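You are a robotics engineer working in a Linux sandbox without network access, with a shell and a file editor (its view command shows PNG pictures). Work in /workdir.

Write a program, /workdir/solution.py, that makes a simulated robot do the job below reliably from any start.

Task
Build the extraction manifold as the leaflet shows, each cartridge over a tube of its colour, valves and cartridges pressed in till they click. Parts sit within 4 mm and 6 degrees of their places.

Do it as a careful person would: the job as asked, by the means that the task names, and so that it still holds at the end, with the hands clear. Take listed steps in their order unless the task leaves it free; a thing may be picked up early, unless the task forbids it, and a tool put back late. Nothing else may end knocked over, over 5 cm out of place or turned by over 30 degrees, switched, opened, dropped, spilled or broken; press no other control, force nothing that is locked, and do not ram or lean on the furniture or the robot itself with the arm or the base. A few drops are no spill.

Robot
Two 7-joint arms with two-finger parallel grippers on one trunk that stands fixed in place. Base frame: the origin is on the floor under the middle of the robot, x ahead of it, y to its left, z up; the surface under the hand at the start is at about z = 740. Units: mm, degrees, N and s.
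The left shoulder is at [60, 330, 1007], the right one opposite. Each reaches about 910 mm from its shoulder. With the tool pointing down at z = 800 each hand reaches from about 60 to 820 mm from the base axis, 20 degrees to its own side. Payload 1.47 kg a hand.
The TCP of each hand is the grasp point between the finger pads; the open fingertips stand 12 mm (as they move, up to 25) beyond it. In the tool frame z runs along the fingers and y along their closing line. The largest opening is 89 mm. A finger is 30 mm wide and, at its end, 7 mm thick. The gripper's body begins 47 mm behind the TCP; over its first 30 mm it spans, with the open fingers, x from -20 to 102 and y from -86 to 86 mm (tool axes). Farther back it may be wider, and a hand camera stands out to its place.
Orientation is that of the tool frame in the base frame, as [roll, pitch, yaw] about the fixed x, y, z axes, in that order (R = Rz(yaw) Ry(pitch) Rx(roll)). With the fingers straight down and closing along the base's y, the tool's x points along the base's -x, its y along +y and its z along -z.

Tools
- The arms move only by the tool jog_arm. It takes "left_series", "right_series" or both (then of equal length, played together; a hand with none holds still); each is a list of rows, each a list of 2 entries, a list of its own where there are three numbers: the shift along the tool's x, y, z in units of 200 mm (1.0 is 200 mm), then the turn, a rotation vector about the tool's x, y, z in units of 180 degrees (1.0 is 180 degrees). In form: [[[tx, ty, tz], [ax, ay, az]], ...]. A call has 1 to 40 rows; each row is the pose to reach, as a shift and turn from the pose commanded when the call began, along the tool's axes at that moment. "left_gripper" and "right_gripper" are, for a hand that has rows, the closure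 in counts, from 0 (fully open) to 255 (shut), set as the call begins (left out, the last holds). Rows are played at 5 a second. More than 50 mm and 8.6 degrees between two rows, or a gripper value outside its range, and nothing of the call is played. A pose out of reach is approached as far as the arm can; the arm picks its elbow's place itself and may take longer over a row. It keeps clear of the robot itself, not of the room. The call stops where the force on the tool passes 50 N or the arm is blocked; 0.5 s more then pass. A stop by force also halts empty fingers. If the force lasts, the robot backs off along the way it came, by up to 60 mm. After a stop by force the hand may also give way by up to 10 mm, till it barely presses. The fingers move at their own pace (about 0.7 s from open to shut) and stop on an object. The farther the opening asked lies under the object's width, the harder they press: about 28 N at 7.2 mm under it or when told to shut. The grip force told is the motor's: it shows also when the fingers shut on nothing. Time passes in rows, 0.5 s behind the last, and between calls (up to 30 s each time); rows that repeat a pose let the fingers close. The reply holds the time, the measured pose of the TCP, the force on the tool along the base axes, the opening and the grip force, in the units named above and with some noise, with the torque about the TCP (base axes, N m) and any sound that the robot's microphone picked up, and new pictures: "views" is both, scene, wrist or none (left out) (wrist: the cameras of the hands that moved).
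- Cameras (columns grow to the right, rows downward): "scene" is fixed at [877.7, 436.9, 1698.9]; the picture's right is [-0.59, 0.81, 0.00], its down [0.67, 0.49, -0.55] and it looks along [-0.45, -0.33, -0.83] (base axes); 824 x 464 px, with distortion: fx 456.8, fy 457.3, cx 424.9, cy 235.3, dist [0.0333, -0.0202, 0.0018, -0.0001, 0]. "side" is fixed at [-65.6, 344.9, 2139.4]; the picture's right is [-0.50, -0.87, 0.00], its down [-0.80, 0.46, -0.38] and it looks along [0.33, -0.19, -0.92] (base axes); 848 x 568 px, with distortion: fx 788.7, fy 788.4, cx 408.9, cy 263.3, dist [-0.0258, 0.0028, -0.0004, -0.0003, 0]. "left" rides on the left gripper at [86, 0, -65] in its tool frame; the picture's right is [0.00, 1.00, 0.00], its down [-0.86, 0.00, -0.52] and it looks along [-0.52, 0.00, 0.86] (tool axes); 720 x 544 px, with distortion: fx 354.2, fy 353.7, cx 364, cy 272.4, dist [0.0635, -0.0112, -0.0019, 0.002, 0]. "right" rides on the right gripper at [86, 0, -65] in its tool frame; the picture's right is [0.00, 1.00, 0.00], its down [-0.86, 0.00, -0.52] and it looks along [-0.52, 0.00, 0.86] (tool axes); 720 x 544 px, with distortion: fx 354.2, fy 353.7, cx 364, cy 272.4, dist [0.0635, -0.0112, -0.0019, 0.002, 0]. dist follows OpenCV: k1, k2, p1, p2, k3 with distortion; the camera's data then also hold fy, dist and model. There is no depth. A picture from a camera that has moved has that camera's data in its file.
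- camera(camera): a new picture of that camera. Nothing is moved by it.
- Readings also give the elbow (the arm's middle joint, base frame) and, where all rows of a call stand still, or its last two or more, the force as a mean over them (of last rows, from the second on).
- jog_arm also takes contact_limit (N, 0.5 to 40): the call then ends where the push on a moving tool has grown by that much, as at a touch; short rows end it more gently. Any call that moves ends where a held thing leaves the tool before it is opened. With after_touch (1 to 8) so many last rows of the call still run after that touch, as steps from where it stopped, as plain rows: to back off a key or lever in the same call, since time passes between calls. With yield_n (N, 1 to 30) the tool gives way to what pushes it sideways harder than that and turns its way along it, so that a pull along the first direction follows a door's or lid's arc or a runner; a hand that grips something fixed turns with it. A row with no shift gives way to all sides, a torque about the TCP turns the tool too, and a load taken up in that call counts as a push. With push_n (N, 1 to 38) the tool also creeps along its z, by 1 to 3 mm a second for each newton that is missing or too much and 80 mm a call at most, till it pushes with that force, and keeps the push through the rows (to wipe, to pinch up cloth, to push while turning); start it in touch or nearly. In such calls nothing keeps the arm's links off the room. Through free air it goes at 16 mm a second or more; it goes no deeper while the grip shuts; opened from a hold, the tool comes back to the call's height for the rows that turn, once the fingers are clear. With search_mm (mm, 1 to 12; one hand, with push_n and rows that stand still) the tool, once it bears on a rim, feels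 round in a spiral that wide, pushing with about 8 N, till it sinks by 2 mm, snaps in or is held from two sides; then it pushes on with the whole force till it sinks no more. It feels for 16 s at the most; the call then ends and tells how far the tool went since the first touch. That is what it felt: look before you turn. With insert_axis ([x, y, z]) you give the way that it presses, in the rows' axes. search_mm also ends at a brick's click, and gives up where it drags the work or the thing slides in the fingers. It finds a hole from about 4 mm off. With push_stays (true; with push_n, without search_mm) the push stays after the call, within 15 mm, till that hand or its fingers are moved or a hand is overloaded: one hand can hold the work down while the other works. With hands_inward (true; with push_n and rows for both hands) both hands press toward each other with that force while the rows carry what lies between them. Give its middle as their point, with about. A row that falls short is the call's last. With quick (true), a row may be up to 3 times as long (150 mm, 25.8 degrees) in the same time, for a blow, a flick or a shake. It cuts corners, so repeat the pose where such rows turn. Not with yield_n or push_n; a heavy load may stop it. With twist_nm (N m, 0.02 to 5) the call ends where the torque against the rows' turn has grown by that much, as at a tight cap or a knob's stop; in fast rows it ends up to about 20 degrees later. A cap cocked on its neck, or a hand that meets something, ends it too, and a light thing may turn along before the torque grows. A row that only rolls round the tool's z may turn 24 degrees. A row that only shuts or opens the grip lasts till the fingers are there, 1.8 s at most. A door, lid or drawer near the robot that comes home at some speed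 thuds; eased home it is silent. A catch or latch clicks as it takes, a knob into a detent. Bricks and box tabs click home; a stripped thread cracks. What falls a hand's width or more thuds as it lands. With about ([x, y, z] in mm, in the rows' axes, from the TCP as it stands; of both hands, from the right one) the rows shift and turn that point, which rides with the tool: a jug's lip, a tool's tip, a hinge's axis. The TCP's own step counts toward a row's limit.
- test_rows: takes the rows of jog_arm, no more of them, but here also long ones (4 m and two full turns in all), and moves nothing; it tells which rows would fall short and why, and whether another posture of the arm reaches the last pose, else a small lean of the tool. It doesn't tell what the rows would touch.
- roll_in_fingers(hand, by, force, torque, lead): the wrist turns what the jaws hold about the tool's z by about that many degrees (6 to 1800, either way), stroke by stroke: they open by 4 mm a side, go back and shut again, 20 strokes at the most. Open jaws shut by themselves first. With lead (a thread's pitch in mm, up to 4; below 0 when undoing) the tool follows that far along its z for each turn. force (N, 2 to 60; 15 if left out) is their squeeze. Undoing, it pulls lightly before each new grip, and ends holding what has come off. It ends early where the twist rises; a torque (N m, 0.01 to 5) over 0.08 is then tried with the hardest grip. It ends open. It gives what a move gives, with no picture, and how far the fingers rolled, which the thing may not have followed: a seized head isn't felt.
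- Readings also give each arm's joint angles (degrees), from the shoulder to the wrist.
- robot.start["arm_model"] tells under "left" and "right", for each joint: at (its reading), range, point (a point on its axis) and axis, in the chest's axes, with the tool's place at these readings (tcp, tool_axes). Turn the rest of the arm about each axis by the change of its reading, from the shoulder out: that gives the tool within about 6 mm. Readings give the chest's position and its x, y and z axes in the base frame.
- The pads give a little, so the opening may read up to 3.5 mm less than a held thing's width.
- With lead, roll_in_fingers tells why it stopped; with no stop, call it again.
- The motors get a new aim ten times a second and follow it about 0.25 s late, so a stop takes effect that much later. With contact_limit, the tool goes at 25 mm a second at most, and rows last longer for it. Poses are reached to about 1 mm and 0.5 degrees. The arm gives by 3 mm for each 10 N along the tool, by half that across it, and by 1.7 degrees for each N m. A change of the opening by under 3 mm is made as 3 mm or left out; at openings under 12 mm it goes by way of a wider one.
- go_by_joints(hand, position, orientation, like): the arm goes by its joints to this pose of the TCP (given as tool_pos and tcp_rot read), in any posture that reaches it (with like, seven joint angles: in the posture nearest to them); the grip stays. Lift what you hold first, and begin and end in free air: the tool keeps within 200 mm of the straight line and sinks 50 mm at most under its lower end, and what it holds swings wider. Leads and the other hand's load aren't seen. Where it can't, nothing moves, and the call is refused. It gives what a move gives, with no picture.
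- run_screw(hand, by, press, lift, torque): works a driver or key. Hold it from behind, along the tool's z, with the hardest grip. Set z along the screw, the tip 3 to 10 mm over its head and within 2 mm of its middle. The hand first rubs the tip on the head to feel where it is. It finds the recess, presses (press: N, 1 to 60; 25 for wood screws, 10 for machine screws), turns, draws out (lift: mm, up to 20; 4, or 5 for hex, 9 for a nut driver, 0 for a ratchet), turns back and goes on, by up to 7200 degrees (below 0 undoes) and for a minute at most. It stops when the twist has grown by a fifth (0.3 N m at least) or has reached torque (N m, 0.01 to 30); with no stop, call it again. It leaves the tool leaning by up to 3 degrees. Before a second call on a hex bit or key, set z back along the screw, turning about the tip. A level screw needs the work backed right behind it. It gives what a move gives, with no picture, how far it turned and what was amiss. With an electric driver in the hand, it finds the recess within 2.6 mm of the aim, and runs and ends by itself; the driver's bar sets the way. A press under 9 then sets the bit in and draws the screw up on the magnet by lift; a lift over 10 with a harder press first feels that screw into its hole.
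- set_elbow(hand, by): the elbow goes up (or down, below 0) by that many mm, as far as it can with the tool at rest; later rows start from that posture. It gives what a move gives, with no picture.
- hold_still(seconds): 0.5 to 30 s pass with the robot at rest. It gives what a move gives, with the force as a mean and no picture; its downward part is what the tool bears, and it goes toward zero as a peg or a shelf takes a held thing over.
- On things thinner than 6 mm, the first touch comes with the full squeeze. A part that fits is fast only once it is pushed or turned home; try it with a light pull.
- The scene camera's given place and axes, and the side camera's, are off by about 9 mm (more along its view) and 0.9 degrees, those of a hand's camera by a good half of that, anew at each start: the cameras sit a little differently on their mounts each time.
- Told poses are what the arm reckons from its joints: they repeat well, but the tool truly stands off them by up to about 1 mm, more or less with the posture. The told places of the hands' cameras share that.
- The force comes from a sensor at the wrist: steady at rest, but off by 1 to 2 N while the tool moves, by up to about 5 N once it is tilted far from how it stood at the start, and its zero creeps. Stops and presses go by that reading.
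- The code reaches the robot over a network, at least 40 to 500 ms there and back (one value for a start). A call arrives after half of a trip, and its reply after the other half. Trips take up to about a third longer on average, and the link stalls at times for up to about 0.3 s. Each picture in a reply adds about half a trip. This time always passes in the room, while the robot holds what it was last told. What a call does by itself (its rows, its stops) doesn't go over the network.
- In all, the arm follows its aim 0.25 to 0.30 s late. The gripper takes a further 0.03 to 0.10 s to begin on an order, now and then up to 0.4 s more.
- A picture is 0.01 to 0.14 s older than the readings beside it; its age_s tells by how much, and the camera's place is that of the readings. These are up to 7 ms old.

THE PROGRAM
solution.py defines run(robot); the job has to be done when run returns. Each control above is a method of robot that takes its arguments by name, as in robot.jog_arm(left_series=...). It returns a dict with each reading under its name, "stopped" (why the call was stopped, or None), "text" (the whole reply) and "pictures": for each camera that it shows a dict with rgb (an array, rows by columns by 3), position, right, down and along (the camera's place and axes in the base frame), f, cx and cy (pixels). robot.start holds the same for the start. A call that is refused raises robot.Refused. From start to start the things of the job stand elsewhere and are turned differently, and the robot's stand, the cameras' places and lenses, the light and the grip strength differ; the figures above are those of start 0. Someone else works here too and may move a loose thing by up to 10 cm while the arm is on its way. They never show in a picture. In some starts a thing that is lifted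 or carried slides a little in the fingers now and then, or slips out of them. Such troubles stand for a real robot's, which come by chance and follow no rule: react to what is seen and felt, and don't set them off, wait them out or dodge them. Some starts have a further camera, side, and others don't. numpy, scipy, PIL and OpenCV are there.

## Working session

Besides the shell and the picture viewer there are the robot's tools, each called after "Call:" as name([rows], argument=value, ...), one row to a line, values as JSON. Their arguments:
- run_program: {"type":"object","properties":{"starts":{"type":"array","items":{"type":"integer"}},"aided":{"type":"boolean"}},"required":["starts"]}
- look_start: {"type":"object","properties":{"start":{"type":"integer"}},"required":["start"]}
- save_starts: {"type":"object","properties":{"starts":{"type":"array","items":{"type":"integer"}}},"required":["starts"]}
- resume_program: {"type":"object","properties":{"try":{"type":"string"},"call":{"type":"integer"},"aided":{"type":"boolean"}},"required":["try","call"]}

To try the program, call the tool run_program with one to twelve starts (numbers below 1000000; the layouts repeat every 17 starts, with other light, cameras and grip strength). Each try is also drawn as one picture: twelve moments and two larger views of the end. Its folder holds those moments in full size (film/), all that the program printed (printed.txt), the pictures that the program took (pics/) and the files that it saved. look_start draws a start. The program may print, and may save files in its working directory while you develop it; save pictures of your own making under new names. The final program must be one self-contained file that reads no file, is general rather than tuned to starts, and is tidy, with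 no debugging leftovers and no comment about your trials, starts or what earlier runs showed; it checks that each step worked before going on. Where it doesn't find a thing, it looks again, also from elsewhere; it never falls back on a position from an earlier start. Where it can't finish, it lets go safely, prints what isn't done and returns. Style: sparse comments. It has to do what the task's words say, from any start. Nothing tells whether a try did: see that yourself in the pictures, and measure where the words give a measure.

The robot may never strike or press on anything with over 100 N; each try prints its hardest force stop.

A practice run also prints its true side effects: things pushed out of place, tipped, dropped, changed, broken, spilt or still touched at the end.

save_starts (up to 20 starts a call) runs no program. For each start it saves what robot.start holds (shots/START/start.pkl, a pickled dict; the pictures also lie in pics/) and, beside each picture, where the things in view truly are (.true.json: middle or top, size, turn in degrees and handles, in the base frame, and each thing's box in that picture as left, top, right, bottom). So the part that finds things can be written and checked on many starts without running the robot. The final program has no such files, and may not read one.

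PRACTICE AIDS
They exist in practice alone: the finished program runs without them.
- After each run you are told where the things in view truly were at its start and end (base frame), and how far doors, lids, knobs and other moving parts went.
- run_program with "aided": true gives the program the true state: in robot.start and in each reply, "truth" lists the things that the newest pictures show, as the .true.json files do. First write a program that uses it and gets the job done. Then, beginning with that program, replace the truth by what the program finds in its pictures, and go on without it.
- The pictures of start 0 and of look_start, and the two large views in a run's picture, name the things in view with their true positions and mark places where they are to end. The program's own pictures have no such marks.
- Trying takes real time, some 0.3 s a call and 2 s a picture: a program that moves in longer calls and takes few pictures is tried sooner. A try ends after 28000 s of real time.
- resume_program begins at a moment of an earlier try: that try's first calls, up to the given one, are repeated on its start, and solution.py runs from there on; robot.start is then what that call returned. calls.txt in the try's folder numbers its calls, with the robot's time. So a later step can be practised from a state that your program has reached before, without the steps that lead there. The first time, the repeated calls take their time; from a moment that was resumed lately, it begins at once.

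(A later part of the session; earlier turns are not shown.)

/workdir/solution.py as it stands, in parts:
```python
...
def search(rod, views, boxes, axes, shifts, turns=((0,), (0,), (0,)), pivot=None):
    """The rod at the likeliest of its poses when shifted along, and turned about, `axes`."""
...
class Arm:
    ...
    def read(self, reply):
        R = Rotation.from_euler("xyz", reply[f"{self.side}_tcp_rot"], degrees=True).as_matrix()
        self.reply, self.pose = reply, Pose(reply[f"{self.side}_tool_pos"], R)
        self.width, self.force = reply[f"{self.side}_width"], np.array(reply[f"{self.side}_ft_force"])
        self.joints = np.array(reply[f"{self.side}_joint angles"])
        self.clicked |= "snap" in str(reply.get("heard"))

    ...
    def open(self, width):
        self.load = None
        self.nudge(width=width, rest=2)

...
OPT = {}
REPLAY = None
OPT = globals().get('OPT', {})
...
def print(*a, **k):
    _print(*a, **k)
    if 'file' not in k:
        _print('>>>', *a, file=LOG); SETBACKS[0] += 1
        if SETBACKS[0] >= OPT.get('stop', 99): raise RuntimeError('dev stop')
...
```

Call:
run_program(starts=[126,117,143,144,136,137,138,139,140,146,149,151], aided=true)

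```text
start 126: the program ran to its end; ended at 2206 s after 983 calls; force stops 2, the hardest at 50 N; side effects: none; picture: runs/039_start126/film.png
truly, at the start (base frame, mm): manifold tank middle [559.0, 179.0, 796.0], turned 159.0 degrees; collection rack middle [694.0, 443.0, 788.0], turned 87.0 degrees; manifold lid middle [476.0, 469.0, 770.0], turned 35.0 degrees; red collection tube middle [640.0, -104.0, 787.0], turned 94.0 degrees; yellow collection tube middle [631.0, 15.0, 787.0], turned 94.0 degrees; blue collection tube middle [646.0, -184.0, 787.0], turned 94.0 degrees; red collection tube middle [634.0, -25.0, 787.0], turned 94.0 degrees; yellow collection tube middle [643.0, -144.0, 787.0], turned 94.0 degrees; blue collection tube middle [637.0, -64.0, 787.0], turned 94.0 degrees; slip valve middle [464.0, 312.0, 748.0], turned -29.0 degrees; slip valve middle [754.0, 70.0, 748.0], turned 79.0 degrees; slip valve middle [486.0, 21.0, 748.0], turned 133.0 degrees; slip valve middle [417.0, 231.0, 748.0], turned 132.0 degrees; slip valve middle [478.0, -152.0, 745.0], turned 168.0 degrees; slip valve middle [368.0, -211.0, 748.0], turned -4.0 degrees; red sorbent cartridge middle [434.0, -286.0, 749.0], turned 3.0 degrees
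truly, at the end (base frame, mm): manifold tank middle [559.0, 179.0, 796.0], turned 159.0 degrees; collection rack middle [553.0, 167.0, 799.0], turned 159.0 degrees; manifold lid middle [554.0, 165.0, 858.0], turned 159.0 degrees; red collection tube middle [605.0, 173.0, 797.0], turned 171.0 degrees; yellow collection tube middle [544.0, 145.0, 797.0], turned 13.0 degrees; blue collection tube middle [519.0, 206.0, 797.0], turned -125.0 degrees; red collection tube middle [588.0, 128.0, 797.0], turned 46.0 degrees; yellow collection tube middle [561.0, 190.0, 797.0], turned -157.0 degrees; blue collection tube middle [501.0, 161.0, 797.0], turned -12.0 degrees; slip valve middle [590.0, 130.0, 874.0], turned 160.0 degrees; slip valve middle [607.0, 175.0, 874.0], turned 158.0 degrees; slip valve middle [564.0, 191.0, 874.0], turned 158.0 degrees; slip valve middle [547.0, 146.0, 874.0], turned 160.0 degrees; slip valve middle [520.0, 207.0, 874.0], turned 161.0 degrees; slip valve middle [504.0, 162.0, 875.0], turned 159.0 degrees; red sorbent cartridge middle [588.0, 127.0, 921.0], turned -111.0 degrees
Setback: the right hand did not get hold of the valve
calls 983 real 2335 cpu 258

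start 117: the program ran to its end; ended at 2336 s after 1022 calls; force stops 0; side effects: none; picture: runs/039_start117/film.png
truly, at the start (base frame, mm): manifold tank middle [524.0, 216.0, 796.0], turned -101.0 degrees; collection rack middle [567.0, 465.0, 788.0], turned 109.0 degrees; manifold lid middle [385.0, 479.0, 770.0], turned -86.0 degrees; red collection tube middle [605.0, -60.0, 787.0], turned 90.0 degrees; yellow collection tube middle [605.0, 60.0, 787.0], turned 90.0 degrees; blue collection tube middle [605.0, -140.0, 787.0], turned 90.0 degrees; red collection tube middle [605.0, 20.0, 787.0], turned 90.0 degrees; yellow collection tube middle [605.0, -100.0, 787.0], turned 90.0 degrees; blue collection tube middle [605.0, -20.0, 787.0], turned 90.0 degrees; slip valve middle [396.0, 248.0, 748.0], turned -66.0 degrees; slip valve middle [674.0, 262.0, 745.0], turned -109.0 degrees; slip valve middle [434.0, -44.0, 748.0], turned 146.0 degrees; slip valve middle [365.0, 187.0, 745.0], turned -25.0 degrees; slip valve middle [300.0, -76.0, 745.0], turned -15.0 degrees; slip valve middle [308.0, -182.0, 748.0], turned 104.0 degrees; red sorbent cartridge middle [365.0, 133.0, 749.0], turned 52.0 degrees
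truly, at the end (base frame, mm): manifold tank middle [524.0, 216.0, 796.0], turned -101.0 degrees; collection rack middle [539.0, 214.0, 799.0], turned 78.0 degrees; manifold lid middle [539.0, 212.0, 858.0], turned -101.0 degrees; red collection tube middle [524.0, 264.0, 797.0], turned 115.0 degrees; yellow collection tube middle [563.0, 209.0, 797.0], turned 104.0 degrees; blue collection tube middle [506.0, 174.0, 797.0], turned -28.0 degrees; red collection tube middle [571.0, 254.0, 797.0], turned 138.0 degrees; yellow collection tube middle [515.0, 219.0, 797.0], turned 117.0 degrees; blue collection tube middle [554.0, 164.0, 797.0], turned 111.0 degrees; slip valve middle [551.0, 163.0, 874.0], turned -102.0 degrees; slip valve middle [568.0, 253.0, 874.0], turned -101.0 degrees; slip valve middle [504.0, 172.0, 874.0], turned -99.0 degrees; slip valve middle [512.0, 218.0, 874.0], turned -102.0 degrees; slip valve middle [559.0, 208.0, 874.0], turned -102.0 degrees; slip valve middle [521.0, 263.0, 874.0], turned -103.0 degrees; red sorbent cartridge middle [525.0, 262.0, 921.0], turned 3.0 degrees
Setback: the left hand did not get hold of the lid
calls 1022 real 2433 cpu 262

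start 143: the program ran to its end; ended at 2049 s after 964 calls; force stops 0; side effects: none; picture: runs/039_start143/film.png
truly, at the start (base frame, mm): manifold tank middle [559.0, 179.0, 796.0], turned 159.0 degrees; collection rack middle [694.0, 443.0, 788.0], turned 87.0 degrees; manifold lid middle [476.0, 469.0, 770.0], turned 35.0 degrees; red collection tube middle [640.0, -104.0, 787.0], turned 94.0 degrees; yellow collection tube middle [631.0, 15.0, 787.0], turned 94.0 degrees; blue collection tube middle [646.0, -184.0, 787.0], turned 94.0 degrees; red collection tube middle [634.0, -25.0, 787.0], turned 94.0 degrees; yellow collection tube middle [643.0, -144.0, 787.0], turned 94.0 degrees; blue collection tube middle [637.0, -64.0, 787.0], turned 94.0 degrees; slip valve middle [464.0, 312.0, 748.0], turned -29.0 degrees; slip valve middle [754.0, 70.0, 748.0], turned 79.0 degrees; slip valve middle [486.0, 21.0, 748.0], turned 133.0 degrees; slip valve middle [417.0, 231.0, 748.0], turned 132.0 degrees; slip valve middle [478.0, -152.0, 745.0], turned 168.0 degrees; slip valve middle [368.0, -211.0, 748.0], turned -4.0 degrees; red sorbent cartridge middle [434.0, -286.0, 749.0], turned 3.0 degrees
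truly, at the end (base frame, mm): manifold tank middle [559.0, 179.0, 796.0], turned 160.0 degrees; collection rack middle [553.0, 166.0, 799.0], turned 159.0 degrees; manifold lid middle [555.0, 165.0, 858.0], turned 159.0 degrees; red collection tube middle [604.0, 173.0, 797.0], turned 143.0 degrees; yellow collection tube middle [545.0, 144.0, 797.0], turned 13.0 degrees; blue collection tube middle [519.0, 205.0, 797.0], turned -125.0 degrees; red collection tube middle [587.0, 128.0, 797.0], turned 46.0 degrees; yellow collection tube middle [562.0, 189.0, 797.0], turned -157.0 degrees; blue collection tube middle [501.0, 160.0, 797.0], turned -12.0 degrees; slip valve middle [590.0, 129.0, 874.0], turned 160.0 degrees; slip valve middle [607.0, 174.0, 874.0], turned 159.0 degrees; slip valve middle [521.0, 207.0, 874.0], turned 160.0 degrees; slip valve middle [547.0, 146.0, 874.0], turned 159.0 degrees; slip valve middle [564.0, 191.0, 874.0], turned 160.0 degrees; slip valve middle [504.0, 162.0, 874.0], turned 160.0 degrees; red sorbent cartridge middle [589.0, 126.0, 921.0], turned -124.0 degrees
calls 964 real 2244 cpu 233

start 144: the program ran to its end; ended at 2403 s after 1001 calls; force stops 1, the hardest at 50 N; side effects: none; picture: runs/039_start144/film.png
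truly, at the start (base frame, mm): manifold tank middle [504.0, 180.0, 796.0], turned 59.0 degrees; collection rack middle [690.0, 405.0, 788.0], turned -177.0 degrees; manifold lid middle [466.0, 417.0, 770.0], turned 72.0 degrees; red collection tube middle [649.0, -153.0, 787.0], turned 92.0 degrees; yellow collection tube middle [645.0, -33.0, 787.0], turned 92.0 degrees; blue collection tube middle [652.0, -233.0, 787.0], turned 92.0 degrees; red collection tube middle [646.0, -73.0, 787.0], turned 92.0 degrees; yellow collection tube middle [650.0, -193.0, 787.0], turned 92.0 degrees; blue collection tube middle [648.0, -113.0, 787.0], turned 92.0 degrees; slip valve middle [357.0, 31.0, 745.0], turned 80.0 degrees; slip valve middle [479.0, 6.0, 748.0], turned -170.0 degrees; slip valve middle [429.0, 33.0, 745.0], turned -16.0 degrees; slip valve middle [391.0, -159.0, 745.0], turned 179.0 degrees; slip valve middle [365.0, 105.0, 748.0], turned 22.0 degrees; slip valve middle [528.0, -324.0, 748.0], turned -113.0 degrees; red sorbent cartridge middle [436.0, -360.0, 749.0], turned 138.0 degrees
truly, at the end (base frame, mm): manifold tank middle [504.0, 180.0, 796.0], turned 59.0 degrees; collection rack middle [492.0, 186.0, 799.0], turned 59.0 degrees; manifold lid middle [492.0, 187.0, 858.0], turned 59.0 degrees; red collection tube middle [489.0, 135.0, 797.0], turned 73.0 degrees; yellow collection tube middle [472.0, 198.0, 797.0], turned 93.0 degrees; blue collection tube middle [536.0, 214.0, 797.0], turned 136.0 degrees; red collection tube middle [448.0, 159.0, 797.0], turned -53.0 degrees; yellow collection tube middle [513.0, 174.0, 797.0], turned 103.0 degrees; blue collection tube middle [494.0, 239.0, 797.0], turned -112.0 degrees; slip valve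 middle [474.0, 197.0, 874.0], turned 58.0 degrees; slip valve middle [516.0, 173.0, 874.0], turned 59.0 degrees; slip valve middle [492.0, 133.0, 874.0], turned 59.0 degrees; slip valve middle [539.0, 212.0, 875.0], turned 60.0 degrees; slip valve middle [498.0, 237.0, 875.0], turned 60.0 degrees; slip valve middle [451.0, 157.0, 874.0], turned 59.0 degrees; red sorbent cartridge middle [448.0, 159.0, 921.0], turned -31.0 degrees
Setback: the right hand did not get hold of the valve
calls 1001 real 2488 cpu 231

start 136: the program ran to its end; ended at 2053 s after 981 calls; force stops 0; side effects: none; picture: runs/039_start136/film.png
truly, at the start (base frame, mm): manifold tank middle [531.0, 285.0, 796.0], turned -168.0 degrees; collection rack middle [472.0, 479.0, 788.0], turned -167.0 degrees; manifold lid middle [319.0, 297.0, 770.0], turned 115.0 degrees; red collection tube middle [555.0, -110.0, 787.0], turned 90.0 degrees; yellow collection tube middle [555.0, 10.0, 787.0], turned 90.0 degrees; blue collection tube middle [555.0, -190.0, 787.0], turned 90.0 degrees; red collection tube middle [555.0, -30.0, 787.0], turned 90.0 degrees; yellow collection tube middle [555.0, -150.0, 787.0], turned 90.0 degrees; blue collection tube middle [555.0, -70.0, 787.0], turned 90.0 degrees; slip valve middle [502.0, -167.0, 748.0], turned -95.0 degrees; slip valve middle [340.0, 156.0, 748.0], turned 22.0 degrees; slip valve middle [389.0, -88.0, 748.0], turned 0.0 degrees; slip valve middle [266.0, -121.0, 748.0], turned 54.0 degrees; slip valve middle [492.0, 150.0, 748.0], turned -24.0 degrees; slip valve middle [438.0, -270.0, 748.0], turned -109.0 degrees; red sorbent cartridge middle [581.0, 137.0, 749.0], turned -25.0 degrees
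truly, at the end (base frame, mm): manifold tank middle [531.0, 285.0, 796.0], turned -168.0 degrees; collection rack middle [534.0, 269.0, 799.0], turned 12.0 degrees; manifold lid middle [534.0, 271.0, 858.0], turned 12.0 degrees; red collection tube middle [574.0, 302.0, 797.0], turned 84.0 degrees; yellow collection tube middle [539.0, 245.0, 797.0], turned 45.0 degrees; blue collection tube middle [485.0, 282.0, 797.0], turned -92.0 degrees; red collection tube middle [585.0, 254.0, 797.0], turned 78.0 degrees; yellow collection tube middle [530.0, 292.0, 797.0], turned 56.0 degrees; blue collection tube middle [494.0, 236.0, 797.0], turned 81.0 degrees; slip valve middle [484.0, 289.0, 875.0], turned -169.0 degrees; slip valve middle [493.0, 242.0, 874.0], turned -167.0 degrees; slip valve middle [529.0, 298.0, 874.0], turned -168.0 degrees; slip valve middle [574.0, 307.0, 874.0], turned -168.0 degrees; slip valve middle [538.0, 251.0, 874.0], turned -169.0 degrees; slip valve middle [583.0, 260.0, 874.0], turned -169.0 degrees; red sorbent cartridge middle [574.0, 304.0, 921.0], turned -78.0 degrees
Setback: the right hand did not get hold of the valve
calls 981 real 2224 cpu 200

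start 137: the program ran to its end; ended at 2170 s after 939 calls; force stops 0; side effects: none; picture: runs/039_start137/film.png
truly, at the start (base frame, mm): manifold tank middle [456.0, 174.0, 796.0], turned 176.0 degrees; collection rack middle [538.0, 355.0, 788.0], turned -50.0 degrees; manifold lid middle [354.0, 420.0, 770.0], turned -86.0 degrees; red collection tube middle [586.0, -143.0, 787.0], turned 90.0 degrees; yellow collection tube middle [586.0, -23.0, 787.0], turned 90.0 degrees; blue collection tube middle [586.0, -223.0, 787.0], turned 90.0 degrees; red collection tube middle [586.0, -63.0, 787.0], turned 90.0 degrees; yellow collection tube middle [586.0, -183.0, 787.0], turned 90.0 degrees; blue collection tube middle [586.0, -103.0, 787.0], turned 90.0 degrees; slip valve middle [659.0, 237.0, 748.0], turned -130.0 degrees; slip valve middle [291.0, -141.0, 748.0], turned 146.0 degrees; slip valve middle [433.0, 8.0, 748.0], turned 2.0 degrees; slip valve middle [314.0, -87.0, 748.0], turned 152.0 degrees; slip valve middle [376.0, -249.0, 748.0], turned -91.0 degrees; slip valve middle [324.0, -226.0, 748.0], turned -179.0 degrees; red sorbent cartridge middle [657.0, 53.0, 749.0], turned 78.0 degrees
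truly, at the end (base frame, mm): manifold tank middle [456.0, 174.0, 796.0], turned 176.0 degrees; collection rack middle [456.0, 160.0, 799.0], turned 176.0 degrees; manifold lid middle [456.0, 159.0, 858.0], turned 176.0 degrees; red collection tube middle [504.0, 181.0, 797.0], turned -171.0 degrees; yellow collection tube middle [454.0, 136.0, 797.0], turned 31.0 degrees; blue collection tube middle [412.0, 188.0, 797.0], turned -107.0 degrees; red collection tube middle [500.0, 133.0, 797.0], turned 63.0 degrees; yellow collection tube middle [458.0, 185.0, 797.0], turned 40.0 degrees; blue collection tube middle [408.0, 140.0, 797.0], turned 66.0 degrees; slip valve middle [500.0, 135.0, 874.0], turned 175.0 degrees; slip valve middle [454.0, 139.0, 874.0], turned 176.0 degrees; slip valve middle [412.0, 190.0, 874.0], turned 176.0 degrees; slip valve middle [408.0, 142.0, 874.0], turned 176.0 degrees; slip valve middle [458.0, 187.0, 874.0], turned 176.0 degrees; slip valve middle [504.0, 183.0, 874.0], turned 176.0 degrees; red sorbent cartridge middle [503.0, 180.0, 921.0], turned -109.0 degrees
calls 939 real 2276 cpu 194

start 138: the program ran to its end; ended at 1988 s after 874 calls; force stops 2, the hardest at 50 N; side effects: none; picture: runs/039_start138/film.png
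truly, at the start (base frame, mm): manifold tank middle [540.0, 250.0, 796.0], turned 93.0 degrees; collection rack middle [544.0, 433.0, 788.0], turned 174.0 degrees; manifold lid middle [316.0, 296.0, 770.0], turned 169.0 degrees; red collection tube middle [535.0, -51.0, 787.0], turned 90.0 degrees; yellow collection tube middle [535.0, 69.0, 787.0], turned 90.0 degrees; blue collection tube middle [536.0, -131.0, 787.0], turned 90.0 degrees; red collection tube middle [535.0, 29.0, 787.0], turned 90.0 degrees; yellow collection tube middle [536.0, -91.0, 787.0], turned 90.0 degrees; blue collection tube middle [535.0, -11.0, 787.0], turned 90.0 degrees; slip valve middle [260.0, 94.0, 748.0], turned 87.0 degrees; slip valve middle [260.0, -68.0, 745.0], turned 123.0 degrees; slip valve middle [459.0, -247.0, 748.0], turned -146.0 degrees; slip valve middle [654.0, -147.0, 745.0], turned -98.0 degrees; slip valve middle [613.0, -40.0, 748.0], turned -58.0 degrees; slip valve middle [353.0, -224.0, 745.0], turned 21.0 degrees; red sorbent cartridge middle [605.0, -224.0, 749.0], turned -102.0 degrees
truly, at the end (base frame, mm): manifold tank middle [540.0, 250.0, 796.0], turned 93.0 degrees; collection rack middle [523.0, 251.0, 799.0], turned 93.0 degrees; manifold lid middle [526.0, 251.0, 858.0], turned 93.0 degrees; red collection tube middle [549.0, 206.0, 797.0], turned 106.0 degrees; yellow collection tube middle [499.0, 249.0, 797.0], turned 122.0 degrees; blue collection tube middle [545.0, 298.0, 797.0], turned 138.0 degrees; red collection tube middle [502.0, 203.0, 797.0], turned 96.0 degrees; yellow collection tube middle [547.0, 252.0, 797.0], turned 135.0 degrees; blue collection tube middle [497.0, 295.0, 797.0], turned 129.0 degrees; slip valve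 middle [553.0, 252.0, 874.0], turned 92.0 degrees; slip valve middle [551.0, 298.0, 874.0], turned 94.0 degrees; slip valve middle [508.0, 203.0, 874.0], turned 93.0 degrees; slip valve middle [503.0, 295.0, 874.0], turned 93.0 degrees; slip valve middle [556.0, 206.0, 874.0], turned 93.0 degrees; slip valve middle [505.0, 249.0, 874.0], turned 93.0 degrees; red sorbent cartridge middle [504.0, 203.0, 921.0], turned 3.0 degrees
calls 874 real 2245 cpu 172

start 139: the program ran to its end; ended at 2012 s after 969 calls; force stops 2, the hardest at 50 N; side effects: none; picture: runs/039_start139/film.png
truly, at the start (base frame, mm): manifold tank middle [390.0, 263.0, 796.0], turned 16.0 degrees; collection rack middle [662.0, 440.0, 788.0], turned 31.0 degrees; manifold lid middle [380.0, 510.0, 770.0], turned 131.0 degrees; red collection tube middle [595.0, -133.0, 787.0], turned 86.0 degrees; yellow collection tube middle [604.0, -14.0, 787.0], turned 86.0 degrees; blue collection tube middle [589.0, -213.0, 787.0], turned 86.0 degrees; red collection tube middle [601.0, -54.0, 787.0], turned 86.0 degrees; yellow collection tube middle [592.0, -173.0, 787.0], turned 86.0 degrees; blue collection tube middle [598.0, -94.0, 787.0], turned 86.0 degrees; slip valve middle [535.0, 245.0, 748.0], turned -64.0 degrees; slip valve middle [622.0, 150.0, 748.0], turned -34.0 degrees; slip valve middle [319.0, -191.0, 748.0], turned 70.0 degrees; slip valve middle [415.0, -267.0, 745.0], turned 91.0 degrees; slip valve middle [472.0, 97.0, 748.0], turned 76.0 degrees; slip valve middle [300.0, -83.0, 745.0], turned 162.0 degrees; red sorbent cartridge middle [640.0, 237.0, 749.0], turned 142.0 degrees
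truly, at the end (base frame, mm): manifold tank middle [390.0, 263.0, 796.0], turned 16.0 degrees; collection rack middle [387.0, 279.0, 799.0], turned 16.0 degrees; manifold lid middle [387.0, 277.0, 858.0], turned 16.0 degrees; red collection tube middle [350.0, 244.0, 797.0], turned 23.0 degrees; yellow collection tube middle [381.0, 302.0, 797.0], turned 44.0 degrees; blue collection tube middle [438.0, 269.0, 797.0], turned 120.0 degrees; red collection tube middle [337.0, 289.0, 797.0], turned 78.0 degrees; yellow collection tube middle [394.0, 257.0, 797.0], turned 56.0 degrees; blue collection tube middle [424.0, 315.0, 797.0], turned 81.0 degrees; slip valve middle [351.0, 237.0, 874.0], turned 16.0 degrees; slip valve middle [381.0, 296.0, 874.0], turned 16.0 degrees; slip valve middle [395.0, 250.0, 875.0], turned 16.0 degrees; slip valve middle [439.0, 263.0, 874.0], turned 18.0 degrees; slip valve middle [337.0, 283.0, 874.0], turned 15.0 degrees; slip valve middle [426.0, 309.0, 874.0], turned 16.0 degrees; red sorbent cartridge middle [336.0, 287.0, 921.0], turned -112.0 degrees
Setback: the right hand did not get hold of the yellow cartridge
calls 969 real 2163 cpu 200

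start 140: the program ran to its end; ended at 2034 s after 920 calls; force stops 0; side effects: none; picture: runs/039_start140/film.png
truly, at the start (base frame, mm): manifold tank middle [361.0, 240.0, 796.0], turned 0.0 degrees; collection rack middle [700.0, 494.0, 788.0], turned -47.0 degrees; manifold lid middle [421.0, 490.0, 770.0], turned -123.0 degrees; red collection tube middle [586.0, -34.0, 787.0], turned 89.0 degrees; yellow collection tube middle [589.0, 86.0, 787.0], turned 89.0 degrees; blue collection tube middle [584.0, -114.0, 787.0], turned 89.0 degrees; red collection tube middle [588.0, 46.0, 787.0], turned 89.0 degrees; yellow collection tube middle [585.0, -74.0, 787.0], turned 89.0 degrees; blue collection tube middle [587.0, 6.0, 787.0], turned 89.0 degrees; slip valve middle [367.0, 125.0, 748.0], turned 39.0 degrees; slip valve middle [526.0, 270.0, 748.0], turned -65.0 degrees; slip valve middle [430.0, -40.0, 748.0], turned 171.0 degrees; slip valve middle [288.0, 101.0, 748.0], turned 18.0 degrees; slip valve middle [430.0, -206.0, 748.0], turned -74.0 degrees; slip valve middle [293.0, -87.0, 748.0], turned 100.0 degrees; red sorbent cartridge middle [505.0, 345.0, 749.0], turned -164.0 degrees
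truly, at the end (base frame, mm): manifold tank middle [361.0, 240.0, 796.0], turned 0.0 degrees; collection rack middle [361.0, 256.0, 799.0], turned -180.0 degrees; manifold lid middle [362.0, 254.0, 858.0], turned -180.0 degrees; red collection tube middle [315.0, 231.0, 797.0], turned 64.0 degrees; yellow collection tube middle [361.0, 280.0, 797.0], turned 24.0 degrees; red collection tube middle [316.0, 279.0, 797.0], turned 57.0 degrees; yellow collection tube middle [362.0, 232.0, 797.0], turned 37.0 degrees; blue collection tube middle [407.0, 280.0, 797.0], turned -180.0 degrees; slip valve middle [362.0, 227.0, 875.0], turned 0.0 degrees; slip valve middle [315.0, 274.0, 874.0], turned -1.0 degrees; slip valve middle [408.0, 227.0, 874.0], turned 1.0 degrees; slip valve middle [362.0, 275.0, 875.0], turned 0.0 degrees; slip valve middle [316.0, 226.0, 874.0], turned 1.0 degrees; slip valve middle [407.0, 275.0, 874.0], turned 0.0 degrees; red sorbent cartridge middle [316.0, 230.0, 921.0], turned -104.0 degrees; yellow sorbent cartridge middle [361.0, 278.0, 921.0], turned -89.0 degrees
calls 920 real 2155 cpu 188

start 146: the program ran to its end; ended at 2355 s after 993 calls; force stops 0; side effects: none; picture: runs/039_start146/film.png
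truly, at the start (base frame, mm): manifold tank middle [556.0, 219.0, 796.0], turned -49.0 degrees; collection rack middle [552.0, 473.0, 788.0], turned 124.0 degrees; manifold lid middle [375.0, 466.0, 770.0], turned -95.0 degrees; red collection tube middle [605.0, -60.0, 787.0], turned 90.0 degrees; yellow collection tube middle [605.0, 60.0, 787.0], turned 90.0 degrees; blue collection tube middle [605.0, -140.0, 787.0], turned 90.0 degrees; red collection tube middle [605.0, 20.0, 787.0], turned 90.0 degrees; yellow collection tube middle [605.0, -100.0, 787.0], turned 90.0 degrees; blue collection tube middle [605.0, -20.0, 787.0], turned 90.0 degrees; slip valve middle [670.0, -22.0, 745.0], turned 148.0 degrees; slip valve middle [325.0, 100.0, 745.0], turned 23.0 degrees; slip valve middle [549.0, -48.0, 748.0], turned -72.0 degrees; slip valve middle [652.0, -243.0, 748.0], turned -103.0 degrees; slip valve middle [385.0, 215.0, 745.0], turned 105.0 degrees; slip valve middle [446.0, -215.0, 745.0], turned 26.0 degrees; red sorbent cartridge middle [291.0, -59.0, 748.0], turned -124.0 degrees
truly, at the end (base frame, mm): manifold tank middle [556.0, 219.0, 796.0], turned -49.0 degrees; collection rack middle [567.0, 228.0, 799.0], turned 132.0 degrees; manifold lid middle [568.0, 228.0, 858.0], turned -49.0 degrees; red collection tube middle [519.0, 246.0, 797.0], turned 138.0 degrees; yellow collection tube middle [585.0, 243.0, 797.0], turned 158.0 degrees; blue collection tube middle [580.0, 178.0, 797.0], turned 53.0 degrees; red collection tube middle [554.0, 278.0, 797.0], turned 132.0 degrees; yellow collection tube middle [549.0, 212.0, 797.0], turned 171.0 degrees; blue collection tube middle [615.0, 209.0, 797.0], turned 135.0 degrees; slip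 valve middle [613.0, 207.0, 874.0], turned -50.0 degrees; slip valve middle [517.0, 245.0, 874.0], turned -48.0 degrees; slip valve middle [547.0, 210.0, 874.0], turned -49.0 degrees; slip valve middle [553.0, 276.0, 874.0], turned -50.0 degrees; slip valve middle [583.0, 242.0, 874.0], turned -49.0 degrees; slip valve middle [578.0, 175.0, 874.0], turned -49.0 degrees; red sorbent cartridge middle [556.0, 279.0, 921.0], turned 56.0 degrees
calls 993 real 2448 cpu 186

start 149: the program ran to its end; ended at 2460 s after 1068 calls; force stops 0; side effects: none; picture: runs/039_start149/film.png
truly, at the start (base frame, mm): manifold tank middle [546.0, 167.0, 796.0], turned -177.0 degrees; collection rack middle [529.0, 387.0, 788.0], turned -95.0 degrees; manifold lid middle [341.0, 374.0, 770.0], turned -52.0 degrees; red collection tube middle [555.0, -160.0, 787.0], turned 90.0 degrees; yellow collection tube middle [555.0, -40.0, 787.0], turned 90.0 degrees; blue collection tube middle [555.0, -240.0, 787.0], turned 90.0 degrees; red collection tube middle [555.0, -80.0, 787.0], turned 90.0 degrees; yellow collection tube middle [555.0, -200.0, 787.0], turned 90.0 degrees; blue collection tube middle [555.0, -120.0, 787.0], turned 90.0 degrees; slip valve middle [644.0, -120.0, 745.0], turned 153.0 degrees; slip valve middle [367.0, 194.0, 748.0], turned 77.0 degrees; slip valve middle [544.0, -298.0, 748.0], turned 116.0 degrees; slip valve middle [707.0, -152.0, 748.0], turned 169.0 degrees; slip valve middle [297.0, 12.0, 748.0], turned 74.0 degrees; slip valve middle [269.0, -247.0, 745.0], turned 95.0 degrees; red sorbent cartridge middle [492.0, -138.0, 749.0], turned -102.0 degrees
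truly, at the end (base frame, mm): manifold tank middle [546.0, 167.0, 796.0], turned -177.0 degrees; collection rack middle [546.0, 151.0, 799.0], turned -177.0 degrees; manifold lid middle [548.0, 152.0, 858.0], turned -177.0 degrees; red collection tube middle [590.0, 178.0, 797.0], turned -162.0 degrees; yellow collection tube middle [547.0, 127.0, 797.0], turned 40.0 degrees; blue collection tube middle [499.0, 172.0, 797.0], turned 143.0 degrees; red collection tube middle [593.0, 130.0, 797.0], turned 77.0 degrees; yellow collection tube middle [544.0, 175.0, 797.0], turned 51.0 degrees; blue collection tube middle [501.0, 125.0, 797.0], turned 77.0 degrees; slip valve middle [549.0, 132.0, 874.0], turned -176.0 degrees; slip valve middle [503.0, 129.0, 874.0], turned -176.0 degrees; slip valve middle [592.0, 182.0, 874.0], turned -177.0 degrees; slip valve middle [595.0, 134.0, 874.0], turned -178.0 degrees; slip valve middle [500.0, 177.0, 874.0], turned -177.0 degrees; slip valve middle [546.0, 179.0, 875.0], turned -177.0 degrees; red sorbent cartridge middle [592.0, 178.0, 921.0], turned -66.0 degrees
Setback: the valve slipped out of the right hand
Setback: the valve slipped out of the left hand
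Setback: the right hand does not hold the blue cartridge as it should
calls 1068 real 2546 cpu 250

start 151: the program ran to its end; ended at 2064 s after 987 calls; force stops 2, the hardest at 50 N; side effects: none; picture: runs/039_start151/film.png
truly, at the start (base frame, mm): manifold tank middle [524.0, 216.0, 796.0], turned -101.0 degrees; collection rack middle [567.0, 465.0, 788.0], turned 109.0 degrees; manifold lid middle [385.0, 479.0, 770.0], turned -86.0 degrees; red collection tube middle [605.0, -60.0, 787.0], turned 90.0 degrees; yellow collection tube middle [605.0, 60.0, 787.0], turned 90.0 degrees; blue collection tube middle [605.0, -140.0, 787.0], turned 90.0 degrees; red collection tube middle [605.0, 20.0, 787.0], turned 90.0 degrees; yellow collection tube middle [605.0, -100.0, 787.0], turned 90.0 degrees; blue collection tube middle [605.0, -20.0, 787.0], turned 90.0 degrees; slip valve middle [396.0, 248.0, 748.0], turned -66.0 degrees; slip valve middle [674.0, 262.0, 745.0], turned -109.0 degrees; slip valve middle [434.0, -44.0, 748.0], turned 146.0 degrees; slip valve middle [365.0, 187.0, 745.0], turned -25.0 degrees; slip valve middle [300.0, -76.0, 745.0], turned -15.0 degrees; slip valve middle [308.0, -182.0, 748.0], turned 104.0 degrees; red sorbent cartridge middle [365.0, 133.0, 749.0], turned 52.0 degrees
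truly, at the end (base frame, mm): manifold tank middle [524.0, 216.0, 796.0], turned -101.0 degrees; collection rack middle [538.0, 213.0, 799.0], turned 78.0 degrees; manifold lid middle [539.0, 212.0, 858.0], turned -101.0 degrees; red collection tube middle [524.0, 263.0, 797.0], turned 114.0 degrees; yellow collection tube middle [561.0, 208.0, 797.0], turned 104.0 degrees; blue collection tube middle [505.0, 173.0, 797.0], turned 119.0 degrees; red collection tube middle [570.0, 253.0, 797.0], turned 108.0 degrees; yellow collection tube middle [514.0, 217.0, 797.0], turned 117.0 degrees; blue collection tube middle [551.0, 163.0, 797.0], turned 112.0 degrees; slip valve middle [551.0, 163.0, 874.0], turned -101.0 degrees; slip valve middle [559.0, 209.0, 874.0], turned -103.0 degrees; slip valve middle [504.0, 172.0, 874.0], turned -99.0 degrees; slip valve middle [512.0, 218.0, 874.0], turned -100.0 degrees; slip valve middle [568.0, 254.0, 874.0], turned -103.0 degrees; slip valve middle [521.0, 263.0, 874.0], turned -101.0 degrees; red sorbent cartridge middle [525.0, 262.0, 921.0], turned -11.0 degrees
calls 987 real 2239 cpu 236
```

```bash
cd /workdir && ls && awk 'length>120' src/*.py | wc -l && diff -rq src tmp/src_039; ls runs | tail -15; grep -n -i "blue tube" runs/039_start140/log.txt | head -40
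```

```text
build.py
data
dev
pics
runs
shots
solution.py
src
start0
tmp
0
038_start135
038_start141
038_start150
039_start117
039_start126
039_start136
039_start137
039_start138
039_start139
039_start140
039_start143
039_start144
039_start146
039_start149
039_start151
49:  # survey valve stand[386, -40]0.87 stand[495, -40]0.76 stand[587, -14]0.66 lid[421, 490]0.98 rack[700, 496]0.85 leaflet[752, 177]0.80 valve[275, -88]0.92 valve[449, -204]0.91 red cartridge[372, -251]0.88 blue cartridge[621, 327]0.87 blue cartridge[574, 215]0.87 valve[426, -58]0.87 yellow cartridge[681, 174]0.86 valve[357, 141]0.86 valve[284, 119]0.85 valve[543, 276]0.85 blue tube[585, -114]0.85 red cartridge[540, 356]0.83 yellow tube[586, -74]0.81 yellow cartridge[475, -215]0.81 red tube[587, -34]0.81 blue tube[588, 6]0.79 red tube[590, 47]0.73 yellow tube[590, 86]0.64
135:  # grasp_for blue tube left final True open 30 yaw 67 lean 0 room 3.8
136:  # grasp_for blue tube left final True open 30 yaw 67 lean 0 room 3.8
142:  # inspect_rod blue tube [587.2   6.4 787.9] ax [-0.0, -0.0, -1.0] x [-1.0, 0.0, -0.0] TRUE err [0.2 0.4 0.9] yaw 88.0 tilt 0 sup 0.85/72
143:  # grasp_for blue tube left final True open 30 yaw -33 lean 0 room 3.6
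161:  # put ====================blue tube [408.  280.1 798.7] ax [-0.0, -0.0, -1.0] x [0.5, 0.87, -0.0] TRUE err [0.  0.1 0.7] yaw -179.0 tilt 0 sup 0.00/0.0
219:  # grasp_for blue tube left final True open 30 yaw 42 lean 15 room 10.0
220:  # grasp_for blue tube left final True open 30 yaw 42 lean 15 room 10.0
226:  # inspect_rod blue tube [ 584.1 -113.1  787.7] ax [-0.0, 0.0, -1.0] x [-1.0, -0.0, 0.0] TRUE err [ 0.1 -0.1  0.7] yaw 88.0 tilt 0 sup 0.87/68
227:  # grasp_for blue tube left final True open 30 yaw 47 lean 15 room 10.0
245:  # put ====================blue tube [407.6 232.  798.4] ax [-0.0, -0.0, -1.0] x [0.51, -0.86, 0.0] TRUE err [0.6 1.  1.4] yaw 70.0 tilt 0 sup 0.00/0.0
256:  # measure_seated blue tube dz -1.1 lean 0.1 roll -0.0 yaw 150.3  err [0.2 0.  0.9] yaw -180.0 tilt 0 sup 0.93/97
259:  # measure_seated blue tube dz -0.9 lean 0.0 roll 0.0 yaw 30.6  err [-0.2  0.8  0.8] yaw 70.0 tilt 0 sup 0.94/94
```

```bash
cd /workdir && cat dev/ends.py && cat build.py && ls runs/039_start140 | head -30
```

```text
import sys,glob,cv2,numpy as np,os
ims=[]
for d in sorted(glob.glob(f'/workdir/runs/{sys.argv[1]}_*')):
    fs=sorted(glob.glob(d+'/pics/*_left.png'),key=lambda f:int(os.path.basename(f).split('_')[0]))
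    for f in fs[-3:][::2] if len(sys.argv)>2 else fs[-1:]:
        im=cv2.imread(f); h,w=im.shape[:2]; im=im[h//2-170:h//2+150,w//2-190:w//2+190].copy()
        cv2.putText(im,d.split('start')[-1],(4,18),0,.6,(0,255,0),2); ims.append(im)
while len(ims)%4: ims.append(ims[0]*0)
cv2.imwrite('/workdir/tmp/m.png',np.vstack([np.hstack(ims[k:k+4]) for k in range(0,len(ims),4)]))
import glob, sys
src = '\n\n'.join(open(f).read() for f in sorted(glob.glob('/workdir/src/*.py')))
if len(sys.argv) > 1:
    args = sys.argv[2:]
    replay = [a for a in args if ':' in a]
    for a in args:
        if a.endswith('.py'): src += '\n\n' + open(a).read()
    src += '\n\nOPT = %r\n' % {a.split('=')[0]: int(a.split('=')[1]) for a in args if '=' in a}
    src += '\n\nREPLAY = %r\n' % (replay[0] if replay else None) + open('/workdir/dev/wrap.py').read()
open('/workdir/solution.py', 'w').write(src)
calls.txt
film
film.png
log.txt
pics
printed.txt
rec.pkl
rec00174.pkl
rec00412.pkl
rec00701.pkl
solution.py
state111.pkl
state131.pkl
state151.pkl
state171.pkl
state191.pkl
state197.pkl
state221.pkl
state239.pkl
state297.pkl
state349.pkl
state397.pkl
state445.pkl
state492.pkl
state552.pkl
state576.pkl
state626.pkl
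state671.pkl
state71.pkl
state720.pkl
```

```bash
cd /workdir && python3 build.py && wc -l solution.py && python3 -c "
import ast,sys
s=open('solution.py').read(); ast.parse(s)
import re
print([l for l in s.splitlines() if re.search(r'open\(|truth|pickle|REPLAY|OPT\b',l)])
print(len([l for l in s.splitlines() if '#' in l]))
" && python3 -m pyflakes solution.py 2>&1 | head; cp solution.py tmp/solution_040.py; md5sum solution.py; grep -n "#" solution.py | head -60
```

```text
2026 solution.py
['    def open(self, width):', '        arm.open(min(arm.width + spread, 89))', '        right.open(right.width + 24)', '        arm.open(30)', '                arm.open(min(max(arm.width, 24) + 6, 89))', '            right.open(right.width + 24)']
17
python3.13: No module named pyflakes
4351eabe209d50e0a73dd24808871bc0  solution.py
22:# ---------------------------------------------------------------- geometry
151:# ---------------------------------------------------------------- shapes
395:# ---------------------------------------------------------------- vision
530:    # Each view gets a small image shift and a glare width of its own.
612:# ---------------------------------------------------------------- search
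914:# ---------------------------------------------------------------- arms
918:AIMS = (0, 0), (20, 0), (40, 0), (0, -25)  # the camera's pitch, and the angle of the target off its axis
1183:# ---------------------------------------------------------------- the bench and the grasps
1364:# ---------------------------------------------------------------- the job
1370:# Calibration views: distance, yaw and pitch.
1413:    # looking
1516:    # taking and putting
1650:    # rack and lid
1670:    # rods
1683:        # The fingers keep off the lid's knob, and the wrist off the end of its travel.
1885:    # checking
1947:    # the whole
```

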